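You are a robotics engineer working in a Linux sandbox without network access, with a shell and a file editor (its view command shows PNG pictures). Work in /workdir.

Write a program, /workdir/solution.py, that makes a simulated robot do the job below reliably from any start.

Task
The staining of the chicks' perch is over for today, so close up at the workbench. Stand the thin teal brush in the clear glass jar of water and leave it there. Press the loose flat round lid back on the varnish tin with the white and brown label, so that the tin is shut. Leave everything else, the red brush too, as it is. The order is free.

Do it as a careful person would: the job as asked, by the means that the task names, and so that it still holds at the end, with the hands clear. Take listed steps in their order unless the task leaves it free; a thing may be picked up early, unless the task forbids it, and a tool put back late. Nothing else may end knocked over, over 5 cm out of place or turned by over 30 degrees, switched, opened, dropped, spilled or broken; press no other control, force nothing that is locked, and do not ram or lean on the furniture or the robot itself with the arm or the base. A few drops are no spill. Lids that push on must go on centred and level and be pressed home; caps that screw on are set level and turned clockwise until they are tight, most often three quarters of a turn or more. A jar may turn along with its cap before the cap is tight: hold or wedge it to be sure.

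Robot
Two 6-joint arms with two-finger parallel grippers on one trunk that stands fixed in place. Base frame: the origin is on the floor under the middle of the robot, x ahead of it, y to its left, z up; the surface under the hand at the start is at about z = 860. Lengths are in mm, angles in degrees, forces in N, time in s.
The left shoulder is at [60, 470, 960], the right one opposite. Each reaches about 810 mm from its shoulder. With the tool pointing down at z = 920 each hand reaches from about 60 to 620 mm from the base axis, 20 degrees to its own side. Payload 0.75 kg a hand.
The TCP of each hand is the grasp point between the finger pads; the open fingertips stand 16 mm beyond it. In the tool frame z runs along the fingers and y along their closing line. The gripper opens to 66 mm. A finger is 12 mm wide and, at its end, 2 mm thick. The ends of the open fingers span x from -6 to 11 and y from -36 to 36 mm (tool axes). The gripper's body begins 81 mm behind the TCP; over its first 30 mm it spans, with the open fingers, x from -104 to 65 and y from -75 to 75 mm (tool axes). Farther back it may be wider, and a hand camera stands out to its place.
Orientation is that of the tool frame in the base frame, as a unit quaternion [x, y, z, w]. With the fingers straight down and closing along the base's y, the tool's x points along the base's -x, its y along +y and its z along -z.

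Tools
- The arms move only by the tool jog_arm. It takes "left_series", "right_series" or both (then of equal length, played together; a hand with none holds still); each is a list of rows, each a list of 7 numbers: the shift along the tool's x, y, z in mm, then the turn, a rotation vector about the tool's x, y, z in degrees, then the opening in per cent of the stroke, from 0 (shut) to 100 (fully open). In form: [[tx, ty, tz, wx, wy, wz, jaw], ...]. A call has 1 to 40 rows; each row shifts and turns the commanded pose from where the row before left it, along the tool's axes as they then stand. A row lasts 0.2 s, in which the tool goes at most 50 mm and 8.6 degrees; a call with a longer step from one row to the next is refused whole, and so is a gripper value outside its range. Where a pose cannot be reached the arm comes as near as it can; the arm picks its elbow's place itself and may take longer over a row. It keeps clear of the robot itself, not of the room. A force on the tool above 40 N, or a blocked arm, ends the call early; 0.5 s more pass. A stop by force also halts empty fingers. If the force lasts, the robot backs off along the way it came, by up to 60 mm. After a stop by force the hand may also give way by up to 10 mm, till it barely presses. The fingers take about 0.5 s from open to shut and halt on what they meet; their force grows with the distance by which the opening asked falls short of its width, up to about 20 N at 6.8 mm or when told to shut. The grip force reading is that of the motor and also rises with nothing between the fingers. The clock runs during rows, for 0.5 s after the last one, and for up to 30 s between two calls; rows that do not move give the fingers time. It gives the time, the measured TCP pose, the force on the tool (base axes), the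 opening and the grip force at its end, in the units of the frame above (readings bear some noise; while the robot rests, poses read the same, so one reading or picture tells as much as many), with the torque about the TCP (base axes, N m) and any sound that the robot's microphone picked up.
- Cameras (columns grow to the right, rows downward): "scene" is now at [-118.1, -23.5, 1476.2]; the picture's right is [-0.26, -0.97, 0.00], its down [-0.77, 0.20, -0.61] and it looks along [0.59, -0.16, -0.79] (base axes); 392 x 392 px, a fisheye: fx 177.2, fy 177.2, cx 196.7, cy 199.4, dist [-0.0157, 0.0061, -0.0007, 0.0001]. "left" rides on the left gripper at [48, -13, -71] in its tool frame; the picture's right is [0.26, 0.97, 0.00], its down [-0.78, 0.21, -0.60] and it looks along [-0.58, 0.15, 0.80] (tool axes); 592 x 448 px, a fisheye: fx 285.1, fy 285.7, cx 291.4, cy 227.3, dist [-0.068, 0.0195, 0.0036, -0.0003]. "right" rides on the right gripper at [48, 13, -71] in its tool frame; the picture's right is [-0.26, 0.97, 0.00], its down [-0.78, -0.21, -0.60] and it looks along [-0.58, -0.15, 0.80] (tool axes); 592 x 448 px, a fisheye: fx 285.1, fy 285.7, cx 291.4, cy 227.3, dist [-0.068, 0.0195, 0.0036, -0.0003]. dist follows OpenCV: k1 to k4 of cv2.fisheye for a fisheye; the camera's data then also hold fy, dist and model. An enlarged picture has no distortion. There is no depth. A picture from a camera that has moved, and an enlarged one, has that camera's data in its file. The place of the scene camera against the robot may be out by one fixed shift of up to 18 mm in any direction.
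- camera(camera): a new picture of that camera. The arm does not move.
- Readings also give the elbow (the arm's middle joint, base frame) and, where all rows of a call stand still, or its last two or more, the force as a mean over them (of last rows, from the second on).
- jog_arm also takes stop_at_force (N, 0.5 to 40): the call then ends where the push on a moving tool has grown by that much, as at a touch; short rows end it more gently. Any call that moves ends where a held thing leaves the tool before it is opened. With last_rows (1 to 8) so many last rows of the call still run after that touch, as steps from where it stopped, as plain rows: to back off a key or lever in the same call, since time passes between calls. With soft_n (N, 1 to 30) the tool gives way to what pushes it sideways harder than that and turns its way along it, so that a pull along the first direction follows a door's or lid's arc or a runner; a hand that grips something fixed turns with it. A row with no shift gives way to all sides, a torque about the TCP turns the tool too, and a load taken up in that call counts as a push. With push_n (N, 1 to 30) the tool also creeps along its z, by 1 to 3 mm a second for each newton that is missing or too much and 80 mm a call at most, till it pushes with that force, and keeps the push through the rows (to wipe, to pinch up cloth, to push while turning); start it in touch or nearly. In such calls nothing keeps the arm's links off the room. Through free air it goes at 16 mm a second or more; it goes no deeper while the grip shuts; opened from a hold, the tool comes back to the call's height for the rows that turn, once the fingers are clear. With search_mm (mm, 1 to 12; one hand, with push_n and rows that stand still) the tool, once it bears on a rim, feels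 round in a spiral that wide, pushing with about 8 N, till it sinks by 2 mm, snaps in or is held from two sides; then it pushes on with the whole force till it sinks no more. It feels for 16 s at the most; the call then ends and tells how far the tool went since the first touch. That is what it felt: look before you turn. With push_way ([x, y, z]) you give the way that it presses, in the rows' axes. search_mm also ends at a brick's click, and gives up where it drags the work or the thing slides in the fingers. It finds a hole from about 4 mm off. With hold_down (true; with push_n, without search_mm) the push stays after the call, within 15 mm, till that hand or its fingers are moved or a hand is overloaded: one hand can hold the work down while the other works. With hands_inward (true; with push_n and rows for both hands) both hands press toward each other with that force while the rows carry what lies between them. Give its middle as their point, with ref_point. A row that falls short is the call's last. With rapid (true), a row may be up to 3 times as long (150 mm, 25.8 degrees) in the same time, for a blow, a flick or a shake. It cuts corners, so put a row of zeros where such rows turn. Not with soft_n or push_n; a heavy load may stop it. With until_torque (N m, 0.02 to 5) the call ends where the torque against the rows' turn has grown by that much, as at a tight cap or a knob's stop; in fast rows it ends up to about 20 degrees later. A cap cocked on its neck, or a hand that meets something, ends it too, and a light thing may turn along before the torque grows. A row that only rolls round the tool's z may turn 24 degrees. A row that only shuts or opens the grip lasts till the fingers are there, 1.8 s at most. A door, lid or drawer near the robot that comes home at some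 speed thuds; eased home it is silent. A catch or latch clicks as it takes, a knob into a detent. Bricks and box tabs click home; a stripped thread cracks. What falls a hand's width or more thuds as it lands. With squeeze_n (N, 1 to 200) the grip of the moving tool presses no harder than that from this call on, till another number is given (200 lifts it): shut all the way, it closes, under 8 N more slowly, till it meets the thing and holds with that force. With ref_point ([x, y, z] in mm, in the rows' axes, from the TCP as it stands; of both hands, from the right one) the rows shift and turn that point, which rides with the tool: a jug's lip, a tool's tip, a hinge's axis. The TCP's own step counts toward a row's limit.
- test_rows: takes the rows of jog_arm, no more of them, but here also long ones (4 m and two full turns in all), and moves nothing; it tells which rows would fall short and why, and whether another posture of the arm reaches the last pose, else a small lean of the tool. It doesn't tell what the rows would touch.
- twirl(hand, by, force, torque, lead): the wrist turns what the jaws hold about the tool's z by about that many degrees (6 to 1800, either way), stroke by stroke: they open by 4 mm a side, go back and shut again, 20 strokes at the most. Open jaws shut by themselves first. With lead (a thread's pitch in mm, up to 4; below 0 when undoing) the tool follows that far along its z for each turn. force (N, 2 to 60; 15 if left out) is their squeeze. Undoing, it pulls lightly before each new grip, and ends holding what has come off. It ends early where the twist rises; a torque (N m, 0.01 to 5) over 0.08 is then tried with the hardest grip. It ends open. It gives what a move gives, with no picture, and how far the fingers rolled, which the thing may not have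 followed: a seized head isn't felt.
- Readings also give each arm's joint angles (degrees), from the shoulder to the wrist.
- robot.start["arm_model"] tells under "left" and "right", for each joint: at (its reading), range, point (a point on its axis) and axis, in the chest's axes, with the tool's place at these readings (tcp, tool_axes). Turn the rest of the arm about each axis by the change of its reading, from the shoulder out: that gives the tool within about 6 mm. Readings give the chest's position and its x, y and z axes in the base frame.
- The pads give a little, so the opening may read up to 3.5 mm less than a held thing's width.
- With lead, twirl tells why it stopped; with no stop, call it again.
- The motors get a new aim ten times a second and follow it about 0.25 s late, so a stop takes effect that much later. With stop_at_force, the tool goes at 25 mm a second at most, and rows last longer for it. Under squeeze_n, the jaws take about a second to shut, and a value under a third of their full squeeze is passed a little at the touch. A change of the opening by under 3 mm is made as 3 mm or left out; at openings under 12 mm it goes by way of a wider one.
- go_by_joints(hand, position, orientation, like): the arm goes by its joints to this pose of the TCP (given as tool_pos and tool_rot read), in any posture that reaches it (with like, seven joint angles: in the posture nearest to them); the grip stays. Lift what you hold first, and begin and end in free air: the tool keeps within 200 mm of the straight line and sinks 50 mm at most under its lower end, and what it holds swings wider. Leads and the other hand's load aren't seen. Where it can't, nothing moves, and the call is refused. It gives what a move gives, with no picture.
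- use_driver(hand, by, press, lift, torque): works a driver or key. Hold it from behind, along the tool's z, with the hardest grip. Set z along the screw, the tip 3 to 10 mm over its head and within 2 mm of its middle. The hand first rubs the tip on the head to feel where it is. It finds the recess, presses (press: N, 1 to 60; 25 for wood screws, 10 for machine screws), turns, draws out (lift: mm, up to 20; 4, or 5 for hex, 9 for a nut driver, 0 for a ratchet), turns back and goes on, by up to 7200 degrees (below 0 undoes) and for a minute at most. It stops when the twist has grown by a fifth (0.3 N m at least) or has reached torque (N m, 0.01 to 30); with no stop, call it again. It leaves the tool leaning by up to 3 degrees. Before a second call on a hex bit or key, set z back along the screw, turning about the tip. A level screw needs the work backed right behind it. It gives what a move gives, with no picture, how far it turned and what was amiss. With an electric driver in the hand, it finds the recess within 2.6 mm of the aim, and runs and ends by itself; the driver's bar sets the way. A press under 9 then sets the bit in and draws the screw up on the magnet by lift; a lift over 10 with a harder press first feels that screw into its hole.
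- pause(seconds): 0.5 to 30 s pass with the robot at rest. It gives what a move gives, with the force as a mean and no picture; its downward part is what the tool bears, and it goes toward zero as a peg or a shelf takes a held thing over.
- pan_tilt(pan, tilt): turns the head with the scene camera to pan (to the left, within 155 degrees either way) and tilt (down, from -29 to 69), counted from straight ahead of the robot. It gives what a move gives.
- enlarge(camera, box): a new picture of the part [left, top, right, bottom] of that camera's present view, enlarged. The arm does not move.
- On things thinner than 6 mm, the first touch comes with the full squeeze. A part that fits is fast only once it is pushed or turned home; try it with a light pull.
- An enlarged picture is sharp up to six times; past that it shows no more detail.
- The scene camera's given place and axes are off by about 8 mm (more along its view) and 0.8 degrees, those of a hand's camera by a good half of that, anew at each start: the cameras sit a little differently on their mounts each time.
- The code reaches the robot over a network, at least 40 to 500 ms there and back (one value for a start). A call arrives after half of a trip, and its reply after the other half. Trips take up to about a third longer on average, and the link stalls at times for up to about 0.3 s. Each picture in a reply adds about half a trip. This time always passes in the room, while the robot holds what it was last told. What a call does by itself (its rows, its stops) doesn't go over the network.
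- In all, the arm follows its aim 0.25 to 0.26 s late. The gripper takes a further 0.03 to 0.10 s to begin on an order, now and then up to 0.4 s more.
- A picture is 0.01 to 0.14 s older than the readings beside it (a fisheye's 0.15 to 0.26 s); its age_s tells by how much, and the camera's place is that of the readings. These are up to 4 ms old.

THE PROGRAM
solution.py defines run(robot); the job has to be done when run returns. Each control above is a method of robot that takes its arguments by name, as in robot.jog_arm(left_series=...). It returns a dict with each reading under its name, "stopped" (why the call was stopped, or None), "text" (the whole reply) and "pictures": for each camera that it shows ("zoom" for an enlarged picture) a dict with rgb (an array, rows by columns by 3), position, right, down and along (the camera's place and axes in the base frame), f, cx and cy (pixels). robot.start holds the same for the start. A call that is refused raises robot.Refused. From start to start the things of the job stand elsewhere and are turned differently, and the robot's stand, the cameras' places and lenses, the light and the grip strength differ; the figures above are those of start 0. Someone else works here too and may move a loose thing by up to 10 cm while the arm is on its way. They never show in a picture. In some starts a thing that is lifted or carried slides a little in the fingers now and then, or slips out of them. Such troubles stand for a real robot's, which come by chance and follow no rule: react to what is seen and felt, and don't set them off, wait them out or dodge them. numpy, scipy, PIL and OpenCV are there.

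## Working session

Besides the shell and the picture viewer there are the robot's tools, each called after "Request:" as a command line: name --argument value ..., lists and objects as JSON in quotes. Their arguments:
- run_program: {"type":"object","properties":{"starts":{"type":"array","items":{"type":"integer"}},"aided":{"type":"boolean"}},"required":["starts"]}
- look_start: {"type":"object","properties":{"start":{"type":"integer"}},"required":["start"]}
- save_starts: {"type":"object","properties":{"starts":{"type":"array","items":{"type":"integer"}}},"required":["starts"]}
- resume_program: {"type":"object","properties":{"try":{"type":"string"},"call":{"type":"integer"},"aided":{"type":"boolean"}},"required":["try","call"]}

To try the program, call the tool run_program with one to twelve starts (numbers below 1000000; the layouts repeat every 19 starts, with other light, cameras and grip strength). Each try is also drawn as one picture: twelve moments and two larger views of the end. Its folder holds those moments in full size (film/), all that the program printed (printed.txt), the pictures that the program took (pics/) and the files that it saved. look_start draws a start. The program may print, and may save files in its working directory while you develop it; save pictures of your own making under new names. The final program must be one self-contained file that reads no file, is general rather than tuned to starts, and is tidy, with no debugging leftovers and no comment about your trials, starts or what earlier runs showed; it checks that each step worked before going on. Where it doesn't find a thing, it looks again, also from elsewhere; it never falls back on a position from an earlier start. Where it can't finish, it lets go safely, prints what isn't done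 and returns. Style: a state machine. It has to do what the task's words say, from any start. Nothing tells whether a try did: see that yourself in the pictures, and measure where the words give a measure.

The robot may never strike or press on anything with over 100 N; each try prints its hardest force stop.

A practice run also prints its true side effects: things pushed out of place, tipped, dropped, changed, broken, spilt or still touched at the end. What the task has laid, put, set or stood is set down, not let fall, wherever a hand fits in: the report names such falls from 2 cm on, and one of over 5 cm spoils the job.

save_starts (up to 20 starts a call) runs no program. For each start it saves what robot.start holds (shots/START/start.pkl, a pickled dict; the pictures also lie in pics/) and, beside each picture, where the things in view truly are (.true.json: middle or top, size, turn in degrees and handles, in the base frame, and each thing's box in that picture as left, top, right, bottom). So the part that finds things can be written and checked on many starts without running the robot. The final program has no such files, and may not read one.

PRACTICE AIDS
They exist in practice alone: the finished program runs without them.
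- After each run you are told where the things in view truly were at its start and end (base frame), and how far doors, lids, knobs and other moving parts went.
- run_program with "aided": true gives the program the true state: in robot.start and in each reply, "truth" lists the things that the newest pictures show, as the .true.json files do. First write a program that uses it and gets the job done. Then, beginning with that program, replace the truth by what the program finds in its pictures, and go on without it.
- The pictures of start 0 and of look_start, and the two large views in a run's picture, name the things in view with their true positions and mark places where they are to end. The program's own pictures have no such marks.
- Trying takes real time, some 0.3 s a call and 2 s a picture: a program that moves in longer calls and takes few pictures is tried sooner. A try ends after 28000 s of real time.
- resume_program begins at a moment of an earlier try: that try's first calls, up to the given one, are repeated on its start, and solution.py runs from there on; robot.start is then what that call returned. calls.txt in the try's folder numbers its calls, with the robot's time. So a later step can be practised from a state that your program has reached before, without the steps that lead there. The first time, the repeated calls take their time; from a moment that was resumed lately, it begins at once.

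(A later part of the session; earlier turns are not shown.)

```bash
cd /workdir && cat src/c_find.py; cat dev/edges.py; cat dev/edges2.py
```

```text
# ---------------------------------------------------------------- finding things

def blobs(mask, least):
    """Pixel lists of the connected parts of a mask, the largest first."""
    _, labels, stats, _ = cv2.connectedComponentsWithStats(mask.astype(np.uint8))
    areas = stats[:, cv2.CC_STAT_AREA]
    large = [k for k in np.argsort(-areas) if k and areas[k] >= least]
    return [np.argwhere(labels == k)[:, ::-1] for k in large[:15]]


def find_mount_error(view, position, axes, width):
    """Shift of a hand camera against its given place, in tool axes, from the open fingertips."""
    parts = []
    for side in (-1, 1):
        y = side * width / 2
        parts += [segment([5, y, 0], [-5, y, 0], [0, 0, -1], 12, SHADE),
                  segment([5, y + side * 1.4, 0], [10.2, y + side * 7.8, -20], [-1, 0, 0], 16, SHADE),
                  segment([-5, y, 0], [-10.4, y, -20], [1, 0, 0], 16, SHADE)]
    tips = joined(parts)

    def model(shift):
        return placed(tips, position + axes @ (FINGERTIP - shift), axes)

    shifts = lattice((-15, 15, 1), (-15, 15, 1), (-15, 15, 2.5)) @ view.axes.T
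    guess = -next(best_shifts(view, model(np.zeros(3)), shifts, 4, 0.3)) @ axes
    shift, held = fit_outline(view, model, guess, 10.0, (6, 3), 0.1)
    return shift if held.mean() > 0.6 and held.reshape(2, -1).mean(1).min() > 0.4 else None


def orange(rgb):
    """Whether colours are those of the dab of varnish, which is paler in glare."""
    red, green, blue = np.moveaxis(rgb, -1, 0)
    least = np.interp(red, (190, 240), (0.7, 0.25))
    return (np.log(red / blue) > least) & (red > (1 + 0.22 * least) * green) & (red < 2.0 * green)


def fit_dab(view, guess):
    """Pose of a dab at about this place, at the distance its size tells, and how like a dab on bare metal it is."""
    degrees = np.arange(0.0, 360.0, 4.0)

    def ring(x, radius=DAB_RADIUS):
        return placed(circle(np.zeros(3), radius, degrees, WARMTH), x[:3], leaning(x[3:]))

    reach = 0.3 * DAB_RADIUS * view.focal[0] / np.linalg.norm(guess - view.position)
    x, held = fit_outline(view, ring, [*guess, 0, 0], np.array([30, 30, 30, 3, 3]), (reach, reach / 2, 3), 0.18)
    colours = view.read(view.rgb, np.stack([ring(x, radius).points for radius in (6, 13, 20, 27, 34)]))
    signs = held, orange(colours[:2]), np.log(colours[2:]) @ WARMTH < 0.35
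    return Pose(x[:3], leaning(x[3:])), np.mean([sign.mean() for sign in signs]) * (np.linalg.norm(x[3:]) < 15)


def find_dab(view, z, doubt, least_likeness=0.73):
    """Pose of the round dab on the lid, which lies about level within doubt of the height z; or None."""
    for blob in blobs(cv2.morphologyEx(orange(view.rgb).astype(np.uint8), cv2.MORPH_OPEN, np.ones((5, 5))), 60):
        (x, y), radius = cv2.minEnclosingCircle(view.on_plane(blob, z)[:, :2].astype(np.float32))
        if 0.65 < radius / DAB_RADIUS < 1.5:
            dab, likeness = fit_dab(view, np.array([x, y, z]))
            if likeness > least_likeness and abs(dab.position[2] - z) < doubt:
                return dab
    return None


def find_lid(view):
    """Middle of the lid as it lies on the bench or on the tin, or None."""
    halfway = BENCH + TIN_HEIGHT / 2
    dab = find_dab(view, halfway, TIN_HEIGHT / 2 + 40)
    if dab is None:
        return None
    return view.levelled(dab.position, (BENCH if dab.position[2] < halfway else TIN_TOP) + DAB_HEIGHT)


def facing(view, centre, radius):
    """Heading from an upright cylinder to the camera, and half the arc that the camera sees."""
    toward = flat(view.position - centre)
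    return heading(toward), np.degrees(np.arccos(min(0.9, radius / np.linalg.norm(toward))))


def scan(view, shape, z, gap, cap):
    """Places at height z, anywhere in the view, where an outline fits; the best first."""
    middle = view.on_plane(view.size / 2, z)
    gap *= view.focal[0] / np.linalg.norm(middle - view.position)
    step = max(gap, view.size[0] / 150)
    places = view.on_plane(lattice((0, view.size[0], step), (0, view.size[1], step)), z)
    for shift in best_shifts(view, placed(shape(view, middle), middle, np.eye(3)), places - middle, gap, cap):
        yield middle + shift


def tin_outline(view, top):
    """The edges of the tin's label about the middle of its rim: top, both sides, bottom."""
    toward, half = facing(view, top, TIN_RADIUS)
    front = toward + np.linspace(-0.9, 0.9, 24) * half
    sides = [segment(TIN_RADIUS * out - 12 * UP, TIN_RADIUS * out - 64 * UP, out, 24, WHITENESS)
             for out in spokes(toward + np.array([-half, half]))]
    return joined([circle(-LABEL_TOP * UP, TIN_RADIUS, front, WHITENESS, UP), *sides,
                   circle(-LABEL_BOTTOM * UP, TIN_RADIUS, front, WARMTH, -UP)])


def fit_tin(view):
    """Middle of the rim of the tin with the white and brown label, at the distance its size tells, or None."""
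    for guess in islice(scan(view, tin_outline, TIN_TOP, 3.0, 0.5), 4):
        x = np.r_[guess, 0, 0]
        scale = view.focal[0] / np.linalg.norm(guess - view.position)
        for reaches in ((4 * scale, 2 * scale), (3, 2)):
            outline = tin_outline(view, x[:3])
            x, held = fit_outline(view, lambda y: placed(outline, y[:3], leaning(y[3:])), x,
                                  np.array([20, 20, 20, 0.7, 0.7]), reaches, 0.12)
        top, left, right, bottom = held.reshape(4, -1).mean(1)
        if top + left + right + 2 * bottom > 2.9 and bottom > 0.3 and abs(x[2] - TIN_TOP) < 35:
            return x[:3]
    return None


def find_tin(view):
    """Middle of the varnish tin as it stands on the bench, or None."""
    top = fit_tin(view)
    return None if top is None else view.levelled(top, TIN_TOP) - TIN_HEIGHT / 2 * UP


def water_outline(view, foot):
    """The edges of the water in the jar, about the middle of the jar's foot."""
    toward, half = facing(view, foot, WATER_RADIUS)
    arc = np.linspace(-1, 1, 24)
    sides = [segment(WATER_RADIUS * out + JAR_FLOOR * UP, WATER_RADIUS * out + WATER_HEIGHT * UP, out, 8, COOLNESS)
             for out in spokes(toward + np.array([-half, half]))]
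    return joined([circle(JAR_FLOOR * UP, WATER_RADIUS, toward + arc * half, COOLNESS),
                   circle(WATER_HEIGHT * UP, WATER_RADIUS, toward + 180 + arc * (180 - half), COOLNESS), *sides])


def fit_water(view, foot):
    """Middle of the jar, if there is pale blue water at about this place; else None."""
    scale = view.focal[0] / np.linalg.norm(foot - view.position)
    outline = water_outline(view, foot)

    def water(x):
        return placed(outline, at_height(x, BENCH), np.diag(x[[2, 2, 3]]))

    x, held = fit_outline(view, water, [*foot[:2], 1, 1], np.array([10, 10, 0.01, 0.03]), (4 * scale, 4, 3), 0.07)
    border = view.project(water(x).points)
    middle = border.mean(0)
    inside, outside = np.log(lookup(view.rgb, middle + np.multiply.outer([0.8, 1.3], border - middle)))
    watery = ((inside - outside) @ COOLNESS > 0.12) & (inside @ TEAL < 0.4)
    return at_height(x, BENCH + JAR_HEIGHT / 2) if held.mean() + watery.mean() > 1.33 else None


def find_jar(view):
    """Middle of the water jar, or None."""
    fits = (fit_water(view, foot) for foot in islice(scan(view, water_outline, BENCH, 4.0, 0.2), 3))
    return next((jar for jar in fits if jar is not None), None)


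Hanging = namedtuple('Hanging', 'tip way')


def teal_mask(view):
    return (view.channel(TEAL) > 0.65) & (np.abs(view.channel(GOLD) + 0.15) < 0.25) & (view.rgb[..., 1] > 35)


def main_axis(points):
    """Middle of a cloud of points, its longest way, and each point's place along and across that way."""
    middle = points.mean(0)
    ways = np.linalg.svd(points - middle, full_matrices=False)[2]
    return middle, ways[0], (points - middle) @ ways[0], (points - middle) @ ways[1]


def find_handles(view):
    """The two ends of each thin teal stick, taken to lie on the bench."""
    found = []
    for blob in blobs(cv2.morphologyEx(teal_mask(view).astype(np.uint8), cv2.MORPH_CLOSE, np.ones((5, 5))), 60):
        middle, way, along, across = main_axis(view.on_plane(blob, BENCH + BRUSH_RADIUS))
        if 35 < np.ptp(along) < 1.25 * HANDLE_LENGTH and across.std() < BRUSH_RADIUS:
            found.append((middle + along.min() * way, middle + along.max() * way))
    return found


def find_brush(view):
    """The two ends of the lying teal brush, that of the handle first, or None."""
    gold = view.channel(GOLD)
    for ends in find_handles(view):
        ways = unit(np.array([ends[0] - ends[1], ends[1] - ends[0]]))
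        ferrule = []
        for end, way in zip(ends, ways):
            patch = end + lattice((6, 36, 1), (-6, 6, 1)) @ [way, np.cross(UP, way)]
            ferrule.append(np.nan_to_num(view.read(gold, patch.reshape(31, -1, 3)) - np.median(gold)).max(1).mean())
        k = np.argmax(ferrule)
        if ferrule[k] > 0.2 + max(ferrule[1 - k], 0.05):
            return ends[k] + np.outer([-HANDLE_LENGTH, BRUSH_LENGTH - HANDLE_LENGTH], ways[k])
    return None


def near_line(parts, pixel, way, width):
    """Those parts of a mask whose middle lies within this width of a line through the pixel."""
    return [part for part in parts if abs((part.mean(0) - pixel) @ [way[1], -way[0]]) < width]


def find_held_brush(view, collar, way):
    """Tip and direction of the hanging brush, given where its handle should end and point; or None."""
    start, end = view.project([collar - HANDLE_LENGTH * way, collar])
    scale = view.focal[0] / np.linalg.norm(collar - view.position)
    parts = near_line(blobs(teal_mask(view), 25), end, unit(end - start), 60 * scale)
    if not parts:
        return None
    brightest = max(parts, key=lambda blob: view.rgb[blob[:, 1], blob[:, 0], 1].sum())
    parts = near_line(parts, *main_axis(brightest)[:2], BRUSH_RADIUS * scale)
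    middle, line, along, _ = main_axis(np.concatenate(parts))
    if np.ptp(along) < 30 * scale:
        return None
    ends = sorted(middle + np.outer([along.min(), along.max()], line), key=lambda pixel: pixel @ (end - start))
    upper, lower = view.rays(ends)
    normal = unit(np.cross(upper, lower))
    way = unit(way - (way @ normal) * normal)
    collar = view.position + ((collar - view.position) @ lower) * lower
    return Hanging(collar + (BRUSH_LENGTH - HANDLE_LENGTH - BRUSH_RADIUS) * way, way)


def brush_in_jar(view, jar):
    """Whether a teal handle rises from the jar's floor over its rim."""
    floor = lattice((-36, 36, 6), (-36, 36, 6), (0, 0, 1))
    tips = at_height(jar, BENCH + JAR_FLOOR) + floor[np.linalg.norm(floor, axis=1) < WATER_RADIUS, None]
    rests = at_height(jar, JAR_TOP) + (MOUTH_RADIUS - BRUSH_RADIUS) * spokes(np.arange(0.0, 360.0, 5.0))
    handles = tips[:, :, None] + unit(rests - tips)[:, :, None] * np.linspace(85, BRUSH_LENGTH - 10, 15)[:, None]
    teal = cv2.dilate(teal_mask(view).astype(np.uint8), np.ones((3, 3)))
    return np.nan_to_num(view.read(teal, handles.reshape(-1, 15, 3))).mean(1).max() > 0.7


def find_edge(view, lid):
    """The x of the bench's front edge before the lid, where the top gives way to the darker face, or None."""
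    grid = at_height(lid, BENCH) + lattice((-260, 20, 1), (-240, 240, 4), (0, 0, 1)).reshape(281, -1, 3)
    shade = view.read(view.channel(SHADE), grid)
    seen = np.isfinite(shade[6:] - shade[:-6])
    shade = median_filter(np.nan_to_num(shade), (9, 1))
    rise = (shade[6:] - shade[:-6]) * seen
    steps = np.flatnonzero(np.clip(rise, -0.1, 0.2).sum(1) > 0.14 * np.maximum(seen.sum(1), 60))
    if not len(steps):
        return None
    near = np.arange(max(steps[-1] - 6, 0), steps[-1] + 1)
    return grid[3 + near[np.argmax(rise[near].mean(1))], 0, 0]


import sys,pickle,glob,re; sys.path.insert(0,'/workdir')
from solution import *
import builtins
def load():
    out={}
    for d in sorted(glob.glob('/workdir/runs/0[3-9]*_*')):
        try: L=open(d+'/log.txt').read()
        except OSError: continue
        m=re.search(r'find_dab (\[.*?\])\n#(\d+) pic scene enlarge<view<edge_place',L)
        if m:
            try: D=pickle.load(open(f'{d}/p{int(m[2]):03d}_scene.pkl','rb'))
            except OSError: continue
            P=dict(D['P']); P['rgb']=cv2.imdecode(P['rgb'],1); v=View(P,D.get('gains',1.)); v.position[2]-=D.get('dz') or 0
            out[int(d.split('start')[-1])]=(v,v.levelled(np.array(eval(m[1])[:3]),862.))
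    return out
if __name__=='__main__':
    ims=[]
    for s,(v,lid) in load().items():
        e=find_edge(v,lid); builtins.print(s,None if e is None else round(e-lid[0]+80),end=' | ')
        xs=np.arange(-40,-150,-1.); ys=np.arange(60,-60,-1.5)
        pts=np.stack(np.broadcast_arrays(lid[0]+xs[:,None],lid[1]+ys[None],860.),-1)
        im=np.stack([np.nan_to_num(v.read(np.ascontiguousarray(v.rgb[...,c]),pts)) for c in (2,1,0)],-1).clip(0,255).astype(np.uint8).copy(); cv2.putText(im,str(s),(2,12),0,.4,(0,255,255)); im[40,:6]=(0,0,255); ims.append(im)
    while len(ims)%15: ims.append(ims[0]*0)
    cv2.imwrite('/workdir/v/a.png',np.vstack([np.hstack(ims[i:i+15]) for i in range(0,len(ims),15)]))
import sys; sys.path.insert(0,'/workdir/dev')
from edges import *
V=load()
for name,w in (('shade',SHADE),('blue',(0,0,1)),('blue-.5red',(-.5,0,1)),('blue-red',(-1,0,1))):
  for win,span in ((9,6),(19,8)):
    E=[];O=[];P=[]
    for s,(view,lid) in V.items():
        grid = at_height(lid, BENCH) + lattice((-260, 120, 1), (-240, 240, 4), (0, 0, 1)).reshape(381, -1, 3)
        shade = view.read(view.channel(w), grid)
        seen = np.isfinite(shade[span:] - shade[:-span])
        shade = median_filter(np.nan_to_num(shade), (win, 1))
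        rise = np.where(seen,shade[span:] - shade[:-span],np.nan); rise[seen.sum(1)<30]=0
        sc=np.nanmedian(rise,1); x=grid[span//2:-span//2,0,0]-lid[0]+80
        E.append(sc[abs(x)<4].max()); O.append((sc[(x>9)&(x<100)].max(),sc[x>9].max())); P.append(x[abs(x)<7][sc[abs(x)<7].argmax()])
    print(name,win,span,'edge',np.sort(E)[[0,1,2,28,-1]].round(3),'top max',np.max(O,0).round(3),'pos',min(P),max(P))
```

```bash
cd /workdir && sed -i 's/^    print(name/    builtins.print(name/' dev/edges2.py && python dev/edges2.py; rm -f log.txt; cat src/a_head.py src/b_view.py
```

```text
shade 9 6 edge [0.3 0.3 0.3 0.4 0.4] top max [0.1 0.2] pos -1.0 2.0
shade 19 8 edge [0.3 0.3 0.3 0.4 0.4] top max [0.1 0.1] pos -3.0 2.0
blue 9 6 edge [0.4 0.4 0.4 0.4 0.5] top max [0.1 0.2] pos -1.0 2.0
blue 19 8 edge [0.4 0.4 0.4 0.4 0.5] top max [0.1 0.1] pos -3.0 1.0
blue-.5red 9 6 edge [0.2 0.2 0.2 0.3 0.3] top max [0.1 0.1] pos -1.0 1.0
blue-.5red 19 8 edge [0.2 0.2 0.2 0.3 0.3] top max [0. 0.] pos -2.0 1.0
blue-red 9 6 edge [0.1 0.1 0.1 0.1 0.2] top max [0.  0.1] pos -1.0 1.0
blue-red 19 8 edge [0.1 0.1 0.1 0.1 0.2] top max [0. 0.] pos -2.0 1.0
"""Close up at the workbench: shut the varnish tin and stand the teal brush in the water jar.

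The lid is wider than the grip, so it is slid over the bench's edge, pinched there,
laid on the tin, slid to the middle of the rim and pressed until it snaps.
The brush is taken by its handle, turned bristles down and lowered into the jar.
Lengths are in mm and angles in degrees, in the robot's base frame.
"""
from collections import Counter, namedtuple
from enum import Enum
from itertools import islice, product, takewhile

import cv2
import numpy as np
from scipy.ndimage import median_filter
from scipy.optimize import least_squares
from scipy.spatial.transform import Rotation

BENCH = 860.0
UP = np.array([0.0, 0.0, 1.0])
AHEAD = np.array([1.0, 0.0, 0.0])

LID_RADIUS, LID_HEIGHT = 49.5, 3.5
DAB_RADIUS, DAB_HEIGHT = 16.1, 2.0          # the varnish dab in the middle of the lid
TIN_RADIUS, TIN_HEIGHT, OPENING_RADIUS = 53.2, 117.0, 46.5
LABEL_TOP, LABEL_BOTTOM = 5.8, 110.1        # below the tin's rim
JAR_RADIUS, JAR_HEIGHT, JAR_FLOOR, MOUTH_RADIUS = 41.0, 110.0, 5.5, 34.0
WATER_RADIUS, WATER_HEIGHT = 38.4, 62.2
BRUSH_LENGTH, HANDLE_LENGTH, BRUSH_RADIUS = 199.0, 134.0, 5.0
TIN_TOP, JAR_TOP = BENCH + TIN_HEIGHT, BENCH + JAR_HEIGHT
FINGERTIP = np.array([3.5, 0.0, 16.0])      # the middle of the fingers' ends, in the tool frame


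# ---------------------------------------------------------------- geometry

Pose = namedtuple('Pose', 'position axes')


def turn(axis, degrees):
    """Rotation matrix about the x, y or z axis."""
    c, s = np.cos(np.radians(degrees)), np.sin(np.radians(degrees))
    return np.array({'x': [[1, 0, 0], [0, c, -s], [0, s, c]],
                     'y': [[c, 0, s], [0, 1, 0], [-s, 0, c]],
                     'z': [[c, -s, 0], [s, c, 0], [0, 0, 1]]}[axis], float)


def turn_by(vector):
    return Rotation.from_rotvec(vector, degrees=True).as_matrix()


def turn_vector(matrix):
    return Rotation.from_matrix(matrix).as_rotvec(degrees=True)


def unit(v):
    return v / (np.linalg.norm(v, axis=-1, keepdims=True) + 1e-12)


def flat(v):
    return np.asarray(v, float) * [1, 1, 0]


def at_height(point, z):
    return np.array([point[0], point[1], z], float)


def heading(v):
    return float(np.degrees(np.arctan2(v[1], v[0])))


def spokes(degrees):
    """Level unit vectors with these headings."""
    a = np.radians(degrees)
    return np.stack([np.cos(a), np.sin(a), np.zeros_like(a)], -1)


def distance(a, b):
    return float(np.linalg.norm(np.asarray(a) - b, axis=-1).max())


def limited(v, length):
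    return v * min(1.0, length / (np.linalg.norm(v) + 1e-9))


# ---------------------------------------------------------------- pictures

# Channels are weights on the logarithms of red, green and blue.
SHADE = (1 / 3, 1 / 3, 1 / 3)
WHITENESS = (0.0, 0.0, 1.0)
WARMTH = (1.0, 0.0, -1.0)                   # high on varnish, middling on wood, none on metal
COOLNESS = (-1.0, 0.0, 1.0)
TEAL = (-1.0, 0.5, 0.5)
GOLD = (0.0, 1.0, -1.0)
WOOD = np.array([1.13, 1.0, 0.83])          # the bench's colour for a camera without a cast
BLACK = 12.0                                # added to every colour, so that grain in the dark has no hue

Outline = namedtuple('Outline', 'points along falls channel')


class View:
    """A picture with the place, axes and lens of its camera."""

    def __init__(self, picture, gains=1.0):
        self.rgb = cv2.GaussianBlur(np.multiply(picture['rgb'], gains, dtype=np.float32), (0, 0), 0.7) + BLACK
        self.position = np.array(picture['position'], float)
        self.axes = np.column_stack([picture[k] for k in ('right', 'down', 'along')]).astype(float)
        self.focal = np.array([picture['f'], picture.get('fy', picture['f'])], float)
        self.middle = np.array([picture['cx'], picture['cy']], float)
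        self.fisheye = picture['dist'] if picture.get('model') == 'fisheye' else None
        self.size = np.array(self.rgb.shape[1::-1])

    def project(self, points):
        local = (np.asarray(points, float) - self.position) @ self.axes
        if self.fisheye is None:
            gain = 1.0 / np.maximum(local[..., 2], 1e-3)
        else:
            radius = np.hypot(local[..., 0], local[..., 1]) + 1e-9
            angle = np.arctan2(radius, local[..., 2])
            gain = angle * np.polyval([*self.fisheye[::-1], 1.0], angle ** 2) / radius
        return self.middle + self.focal * local[..., :2] * gain[..., None]

    def rays(self, pixels):
        xy = (np.asarray(pixels, float) - self.middle) / self.focal
        return unit(np.concatenate([xy, np.ones_like(xy[..., :1])], -1)) @ self.axes.T

    def on_plane(self, pixels, z):
        """Where pixels of an enlarged picture lie on the level plane at height z."""
        rays = self.rays(pixels)
        return self.position + rays * ((z - self.position[2]) / np.minimum(rays[..., 2:], -0.05))

    def levelled(self, point, z):
        """The point at height z that looks the same as the given one."""
        return self.on_plane(self.project(point), z)

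    def read(self, image, points):
        """Values of an image of this view at a 2-D array of points; NaN outside it."""
        return lookup(image, self.project(points))

    def channel(self, weights):
        return np.log(self.rgb) @ np.asarray(weights, np.float32)


def lookup(image, pixels):
    pixels = np.clip(pixels, -10, 10000).astype(np.float32)
    return cv2.remap(np.asarray(image, np.float32), pixels[..., 0], pixels[..., 1], cv2.INTER_LINEAR,
                     borderMode=cv2.BORDER_CONSTANT, borderValue=(np.nan,) * 4)


def circle(centre, radius, degrees, channel, toward=None):
    """Outline of a level circle; the channel falls outward, or else toward the given way."""
    outward = spokes(degrees)
    falls = outward if toward is None else np.tile(toward, (len(degrees), 1))
    return Outline(centre + radius * outward, spokes(degrees + 90), falls, np.tile(channel, (len(degrees), 1)))


def segment(start, end, toward, count, channel):
    start, end = np.asarray(start, float), np.asarray(end, float)
    points = start + np.outer((np.arange(count) + 0.5) / count, end - start)
    return Outline(points, *(np.tile(np.asarray(v, float), (count, 1)) for v in (unit(end - start), toward, channel)))


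def joined(outlines):
    return Outline(*(np.concatenate(arrays) for arrays in zip(*outlines)))


def placed(outline, position, axes):
    return Outline(position + outline.points @ axes.T, outline.along @ axes.T, outline.falls @ axes.T, outline.channel)


def leaning(tilt):
    return turn('x', tilt[0]) @ turn('y', tilt[1])


def picture_normals(view, outline):
    pixels = view.project(outline.points)
    normals = unit(view.project(outline.points + 0.1 * outline.along) - pixels)[:, ::-1] * [1, -1]
    way = view.project(outline.points + 0.1 * outline.falls) - pixels
    return pixels, normals * np.sign(np.sum(normals * way, 1))[:, None]


def fit_outline(view, model, guess, spread, reaches, contrast):
    """Move a model until its outline lies on the picture's edges.

    model(x) gives the outline, spread is the doubt about each entry of the guess and
    reaches are the search widths in pixels, one for each round. Returns x and, for each
    point of the outline, whether an edge bears it out.
    """
    x = guess = np.asarray(guess, float)
    for reach in reaches:
        outline = model(x)
        pixels, normals = picture_normals(view, outline)
        steps = np.arange(-np.ceil(reach) - 2, np.ceil(reach) + 2.01, 0.5)
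        colours = lookup(view.rgb, pixels[:, None] + steps[None, :, None] * normals[:, None])
        colours = np.log(colours) if reach > 4 else colours / colours.mean(1, keepdims=True)
        profile = np.einsum('nsc,nc->ns', colours, outline.channel)
        fall = np.nan_to_num(profile[:, :-6] - profile[:, 6:])
        steps = steps[3:-3]
        best = 1 + np.argmax((fall * (1 - 0.4 * (steps / steps[-1]) ** 2))[:, 1:-1], 1)
        before, peak, after = (fall[np.arange(len(fall)), best + k] for k in (-1, 0, 1))
        fine = np.clip((after - before) / (2 * np.maximum(2 * peak - before - after, 1e-6)), -1, 1)
        edges = pixels + (steps[best] + 0.5 * fine)[:, None] * normals
        seen = peak > contrast

        def misses(y):
            return np.sum((view.project(model(y).points) - edges) * normals, 1)

        x = least_squares(lambda y: np.r_[misses(y)[seen], (y - guess) / spread], x,
                          loss='cauchy', f_scale=max(0.6, reach / 6), max_nfev=25).x
    return x, seen & (np.abs(misses(x)) < 1.5)


def colour_gains(view):
    """Factors on red, green and blue that undo a camera's colour cast, from the lit wood of the bench."""
    wood = view.read(view.rgb, lattice((290, 490, 5), (-300, 400, 5), (BENCH, BENCH, 1))[None])[0] - BLACK
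    wood = wood[wood[:, 1] > 0.85 * np.nanmedian(wood[:, 1])]
    return WOOD / np.median(wood / wood[:, 1:2], axis=0) if len(wood) > 200 else np.ones(3)


def best_shifts(view, outline, shifts, gap, cap):
    """Shifts that lay the outline on many edges, judged gap pixels to either side; the best first."""
    normals = gap * picture_normals(view, outline)[1]
    pixels = view.project(outline.points + shifts[:, None])
    colours = np.log(cv2.GaussianBlur(view.rgb, (0, 0), gap / 3))
    fall = np.einsum('snc,nc->sn', lookup(colours, pixels - normals) - lookup(colours, pixels + normals),
                     outline.channel)
    shifts = shifts[np.argsort(-np.clip(np.nan_to_num(fall), -cap / 3, cap).mean(1))]
    while len(shifts):
        yield shifts[0]
        shifts = shifts[np.linalg.norm(shifts - shifts[0], axis=1) > 12]


def lattice(*ranges):
    """All points of a grid, given (start, stop, step) for each axis."""
    axes = [np.arange(start, stop + 1e-6, step) for start, stop, step in ranges]
    return np.stack(np.meshgrid(*axes, indexing='ij'), -1).reshape(-1, len(ranges))
```

```bash
cd /workdir && cat src/d_arm.py src/e_bench.py
```

```text
# ---------------------------------------------------------------- the arms

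JOINT_RANGE = np.array([[-170, -100, 6, -170, 18, -171], [170, 66, 172, 170, 121, 171]])
ELBOW = np.array([59.55, 0.0, 300.0])       # from the shoulder, with all joints at zero
FOREARM, HAND, STROKE = 300.0, 200.0, 66.0
EASY_REACH, WRIST_REACH = 570.0, 595.0      # in a straighter arm the joints' friction reads as a great force
TRAVEL_HEIGHT = TIN_TOP + 35
TOUCHING_FORCE, SLIDING_FORCE, SEATING_FORCE, PRESSING_FORCES = 3.0, 4.0, 9.0, (15.0, 21.0)
HAND_BOX = [140, 0, 440, 300]               # the part of a hand camera's picture around and beyond the fingertips


class Setback(Exception):
    """A step has not worked."""


class Refusal(Setback):
    """The robot has not taken a call."""


def tool_axes(bearing, dip, roll=0.0):
    """Axes of a tool that points toward this heading and this far below the level."""
    return turn('z', bearing) @ turn('y', dip + 90) @ turn('z', roll)


def hand_boxes(opening):
    """Boxes in the tool frame that hold the hand, each as its two opposite corners."""
    body = [[[-35, -35, -260], [35, 35, -110]],         # wrist
            [[-114, -28, -155], [0, 28, -102]],         # block on the back of the hand
            [[-26, -75, -116], [26, 75, -80]],          # rail of the fingers
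            [[20, -30, -104], [66, 30, -66]]]           # camera
    finger = np.array([[[-29, 0, -80], [29, 28, -35]],
                       [[-19, 0, -35], [20, 20, -5]],
                       [[-6, 0, -5], [11, 6, 16]]]) + [0, opening / 2, 0]
    return np.concatenate([body, finger, np.sort(finger * [1, -1, 1], axis=1)])


def clearance(pose, opening, points):
    """Least distance from the hand to the points."""
    local = ((points - pose.position) @ pose.axes)[:, None]
    boxes = hand_boxes(opening)
    return np.linalg.norm(local - np.clip(local, boxes[:, 0], boxes[:, 1]), axis=-1).min(initial=1000.0)


def cylinder(middle, radius, height):
    """Points on the wall and the top of an upright cylinder."""
    ring = spokes(np.arange(0.0, 360.0, 10.0))
    wall = [radius * ring + z * UP for z in np.linspace(-height / 2, height / 2, 8)]
    return middle + np.concatenate([*wall, radius / 2 * ring + height / 2 * UP])


class Rig:
    """The link to the robot, with its latest readings and the sounds it has heard."""

    def __init__(self, robot):
        self.robot = robot
        self.readings = dict(robot.start)
        self.heard = ''
        self.gains = {camera: colour_gains(View(picture)) for camera, picture in robot.start['pictures'].items()}

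    def call(self, tool, **arguments):
        try:
            reply = getattr(self.robot, tool)(**arguments)
        except self.robot.Refused as refusal:
            raise Refusal(f'{tool} was refused: {refusal}') from refusal
        self.readings.update(reply)
        self.heard += ' '.join(line for line in reply['text'].splitlines() if line.startswith('heard'))
        if reply.get('stopped'):
            raise Setback(f'{tool} was stopped: {reply["stopped"]}')
        return reply

    def enlarge(self, camera, box):
        reply = self.call('enlarge', camera=camera, box=[int(edge) for edge in box])
        return View(reply['pictures']['zoom'], self.gains.get(camera, 1.0))


class Arm:
    """One arm with its gripper and camera."""

    def __init__(self, rig, name):
        self.rig, self.name = rig, name
        self.side = 1 if name == 'left' else -1
        self.shoulder = np.array([60.0, 470.0 * self.side, 960.0])
        self.opening = STROKE
        self.mount_error = None
        self.offset = np.zeros(3)           # where the readings put a place, less where the scene camera does
        self.load = None                    # points of the held thing, in the tool frame

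    @property
    def pose(self):
        readings = self.rig.readings
        return Pose(np.array(readings[f'{self.name}_tool_pos'], float),
                    Rotation.from_quat(readings[f'{self.name}_tool_rot']).as_matrix())

    @property
    def joints(self):
        return np.delete(self.rig.readings[f'{self.name}_joint angles'], 2)

    @property
    def width(self):
        return self.rig.readings[f'{self.name}_width']

    @property
    def holding(self):
        return self.opening == 0 and self.width > 0.8

    def pose_at(self, joints):
        upper = turn('z', -self.side * joints[0]) @ turn('y', joints[1])
        fore = upper @ turn('y', joints[2])
        axes = fore @ turn('z', -self.side * joints[3]) @ turn('y', joints[4]) @ turn('z', -self.side * joints[5])
        return Pose(self.shoulder + upper @ ELBOW + FOREARM * fore[:, 2] + HAND * axes[:, 2], axes)

    def to_wrist(self, pose):
        return pose.position - HAND * pose.axes[:, 2] - self.shoulder

    def stretch(self, pose):
        """How far beyond easy reach a pose takes the wrist."""
        return max(0.0, np.linalg.norm(self.to_wrist(pose)) - EASY_REACH)

    def joints_at(self, pose):
        """Joint angles for a pose, with the wrist always bent the same way; None if it is out of reach."""
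        wrist = self.to_wrist(pose)
        span, upper = np.linalg.norm(wrist), np.linalg.norm(ELBOW)
        if span > WRIST_REACH or np.linalg.norm(flat(wrist)) < 130:
            return None
        rise, shoulder, elbow, crank = np.degrees(np.arccos([
            wrist[2] / span, (upper ** 2 + span ** 2 - FOREARM ** 2) / (2 * upper * span),
            (span ** 2 - upper ** 2 - FOREARM ** 2) / (2 * upper * FOREARM), ELBOW[2] / upper]))
        hand = (turn('z', heading(wrist)) @ turn('y', rise - shoulder + elbow)).T @ pose.axes
        joints = np.array([-self.side * heading(wrist), rise - shoulder - crank, elbow + crank,
                           -self.side * heading(hand[:, 2]), np.degrees(np.arccos(np.clip(hand[2, 2], -1, 1))),
                           -self.side * heading(hand[2] * [-1, 1, 0])])
        return joints if np.all(JOINT_RANGE[0] < joints) and np.all(joints < JOINT_RANGE[1]) else None

    def can_follow(self, poses):
        """Whether the arm reaches these poses, one after the other, without a wide swing of a joint."""
        path = list(takewhile(lambda joints: joints is not None, map(self.joints_at, poses)))
        return len(path) == len(poses) and np.abs(np.diff(path, axis=0)).max() < 60

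    def lowest(self, joints):
        """Height of the lowest point of the hand and its load."""
        points = [corner for box in hand_boxes(self.opening) for corner in product(*box.T)]
        points += [] if self.load is None else list(self.load)
        pose = self.pose_at(joints)
        return pose.position[2] + (np.array(points) @ pose.axes[2]).min()

    def raised(self, joints):
        """This posture, lifted straight up or else at the shoulder, until the hand is above the things."""
        while self.lowest(joints) < TRAVEL_HEIGHT and joints[1] > JOINT_RANGE[0, 1]:
            pose = self.pose_at(joints)
            higher = self.joints_at(Pose(pose.position + 6 * UP, pose.axes))
            straight = higher is not None and np.abs(higher - joints).max() < 10 and not self.stretch(pose)
            joints = higher if straight else joints - [0, 1, 0, 0, 0, 0]
        return joints

    def route(self, start, end):
        """Postures from one raised posture to another between which the hand stays high."""
        widest = np.abs(end - start)[:5].max()
        high = min(self.lowest(joints) for joints in np.linspace(start, end, 12)) > TRAVEL_HEIGHT - 10
        if np.abs(end - start).max() < 10 or (widest < 70 and high):
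            return [end]
        middle = self.raised((start + end) / 2)
        return self.route(start, middle) + self.route(middle, end)

    def travel(self, pose):
        """Go over the things on the bench to a pose."""
        goal = self.joints_at(pose)
        if goal is None:
            raise Setback(f'the {self.name} arm cannot reach there')
        start = self.raised(self.joints)
        for joints in [start, *self.route(start, self.raised(goal)), goal]:
            if np.abs(joints - self.joints).max() > 2:
                self.swing(joints)

    def swing(self, joints):
        """Go to a nearby posture by the joints, or else in a straight line."""
        pose = self.pose_at(joints)
        try:
            self.rig.call('go_by_joints', hand=self.name, position=pose.position.tolist(),
                          orientation=Rotation.from_matrix(pose.axes).as_quat().tolist(),
                          like=np.insert(joints, 2, 0.0).tolist())
        except Refusal:
            self.reach(pose, within=15, rounds=2)
        self.check_hold()

    def lift_off(self):
        """Take the fingers off a thing by the shoulder alone, so that no sideways strain drags it along."""
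        self.swing(self.joints - [0, 5, 0, 0, 0, 0])

    def park(self):
        self.travel(Pose(self.shoulder + [240, 0, 200], tool_axes(0, 90)))
        self.open(STROKE)
        if self.mount_error is None:
            self.jog()
            self.look()

    def jog(self, shift=(0.0, 0.0, 0.0), spin=(0.0, 0.0, 0.0), step=20.0, rest=2, **options):
        """Shift the aim along the base's axes and turn it about the tool's, by up to step mm a row."""
        count = int(np.clip(np.ceil(max(np.linalg.norm(shift) / step, np.linalg.norm(spin) / 5)), 1, 40 - rest))
        shift, spin, axes = np.divide(shift, count), np.divide(spin, count), self.pose.axes
        rows = [[*(shift @ axes @ turn_by(k * spin)), *spin] for k in range(count)] + [[0.0] * 6] * rest
        series = [[*map(float, row), 100 * self.opening / STROKE] for row in rows]
        self.rig.call('jog_arm', **{f'{self.name}_series': series}, **options)
        self.check_hold()

    def reach(self, goal, step=15.0, within=2.0, rounds=4):
        """Go straight to a pose, and make up for what the soft joints leave of the way."""
        for _ in range(rounds):
            position, axes = self.pose
            self.jog(goal.position - position, turn_vector(axes.T @ goal.axes), step)
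            if distance(self.pose.position, goal.position) < within:
                return

    def press(self, force, shift=(0.0, 0.0, 0.0), step=4.0, rest=3):
        """Bear down with this force while shifting sideways."""
        self.jog(shift, step=step, rest=rest, push_n=force, push_way=(-UP @ self.pose.axes).tolist())

    def open(self, opening):
        self.load = None
        if opening != self.opening:
            self.opening = opening
            self.jog(rest=3)

    def set_down(self):
        """Lower what is held until it bears on something."""
        height = np.inf
        while self.holding and BENCH < self.pose.position[2] < height - 5:
            height = self.pose.position[2]
            self.press(TOUCHING_FORCE, rest=12)

    def withdraw(self):
        """Let go, and draw the fingers back if they are down among the things."""
        self.open(STROKE / 2 if self.holding else self.opening)
        if self.lowest(self.joints) < TRAVEL_HEIGHT:
            self.jog(-40 * self.pose.axes[:, 2], step=8)

    def check_hold(self):
        if self.load is not None and not self.holding:
            raise Setback(f'the {self.name} hand is empty')

    def look(self):
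        """A view from the hand's camera, put right by what it shows of the open fingertips."""
        view = self.rig.enlarge(self.name, HAND_BOX)
        position, axes = self.pose
        if self.mount_error is None and self.width > 30:
            self.mount_error = find_mount_error(view, position, axes, self.width)
        if self.mount_error is not None:
            view.position += axes @ self.mount_error
        return view


# ---------------------------------------------------------------- what is on the bench

CLOSE, MEDIUM, WIDE = 30, 42, 54            # half widths of enlargements, in pixels of the scene picture
FINDERS = {'tin': find_tin, 'jar': find_jar, 'lid': find_lid, 'brush': find_brush}


def middle_of(thing):
    return np.reshape(thing, (-1, 3)).mean(0)


class Bench:
    """Where the scene camera last saw the tin, the jar, the lid and the brush."""

    def __init__(self, rig, arms):
        self.rig, self.arms = rig, arms
        self.things = dict.fromkeys(FINDERS)
        self.pan = self.overview = self.height_error = None

    def __getitem__(self, name):
        if self.things[name] is None:
            raise Setback(f'the {name} is not to be seen')
        return self.things[name]

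    def turn_head(self, pan):
        if pan != self.pan:
            self.rig.call('pan_tilt', pan=pan, tilt=50)
            self.rig.call('pause', seconds=0.5)
            self.pan, self.overview = pan, View(self.rig.call('camera', camera='scene')['pictures']['scene'])

    def view(self, point, half=CLOSE):
        middle = np.clip(self.overview.project(point), half, self.overview.size - half).round()
        view = self.rig.enlarge('scene', [*(middle - half), *(middle + half)])
        view.position[2] -= self.height_error or 0.0
        return view

    def sweep(self):
        for y in (30, -250, 310):
            yield self.view(np.array([380.0, y, BENCH + 20]), WIDE)

    def other_views(self):
        """Views with the head turned, then from the hands."""
        for pan in (35, -35):
            self.turn_head(pan)
            yield from self.sweep()
        for arm in self.arms:
            views = []
            for y in (330, 90):
                arm.travel(Pose(np.array([300.0, arm.side * y, 1120.0]), tool_axes(0, 80)))
                views.append(arm.look())
                views[-1].position -= arm.offset
            arm.park()
            yield from views

    def search(self, name, views, confirmed):
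        """Find a thing in one of the views, and then closely; to be confirmed, it has to be seen both times."""
        for view in views:
            rough = FINDERS[name](view)
            if rough is not None:
                close = FINDERS[name](self.view(middle_of(rough)))
                if close is not None or not confirmed:
                    return rough if close is None else close
        return None

    def track(self, name):
        """Where a thing is now; it is sought first where it was."""
        last = self.things[name]
        found = None if last is None else FINDERS[name](self.view(middle_of(last)))
        if found is not None and distance(found, last) < 20:
            return found
        return self.search(name, self.sweep(), confirmed=True)

    def locate(self, name):
        """Find a thing afresh while the arms are parked, from elsewhere too if need be."""
        self.turn_head(0)
        found = self.track(name)
        if found is None:
            found = self.search(name, self.other_views(), confirmed=False)
            self.turn_head(0)
        self.things[name] = found
        return found is not None

    def gauge_camera(self):
        """Learn from the tin's known height how much too high the scene camera's given place is."""
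        if self.height_error is None and self.locate('tin'):
            top = fit_tin(self.view(self['tin']))
            self.height_error = None if top is None else top[2] - TIN_TOP

    def moved(self, *names):
        """Look at these things again, and tell whether one of them has been moved."""
        shifts = [0.0]
        for name in names:
            found = None if self.things[name] is None else self.track(name)
            if found is not None and distance(middle_of(found), middle_of(self.things[name])) < 150:
                shifts.append(distance(found, self.things[name]))
                self.things[name] = found
        return max(shifts) > 12

    def walls(self, *names):
        """Points on the jar or the tin, for keeping clear of them."""
        sizes = {'jar': (JAR_RADIUS, JAR_HEIGHT), 'tin': (TIN_RADIUS, TIN_HEIGHT)}
        seen = [cylinder(self.things[name], *sizes[name]) for name in names if self.things[name] is not None]
        return np.concatenate([np.zeros((0, 3)), *seen])

    def hidden(self, point, radius, pose, opening):
        """How far a hand in this pose reaches into the scene camera's view of a ball about the point."""
        sight = point + np.outer(np.arange(0.0, 300.0, 6.0), unit(self.overview.position - point))
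        return max(0.0, radius - clearance(pose, opening, sight))

    def bearing(self, point):
        return heading(point - self.overview.position)
```

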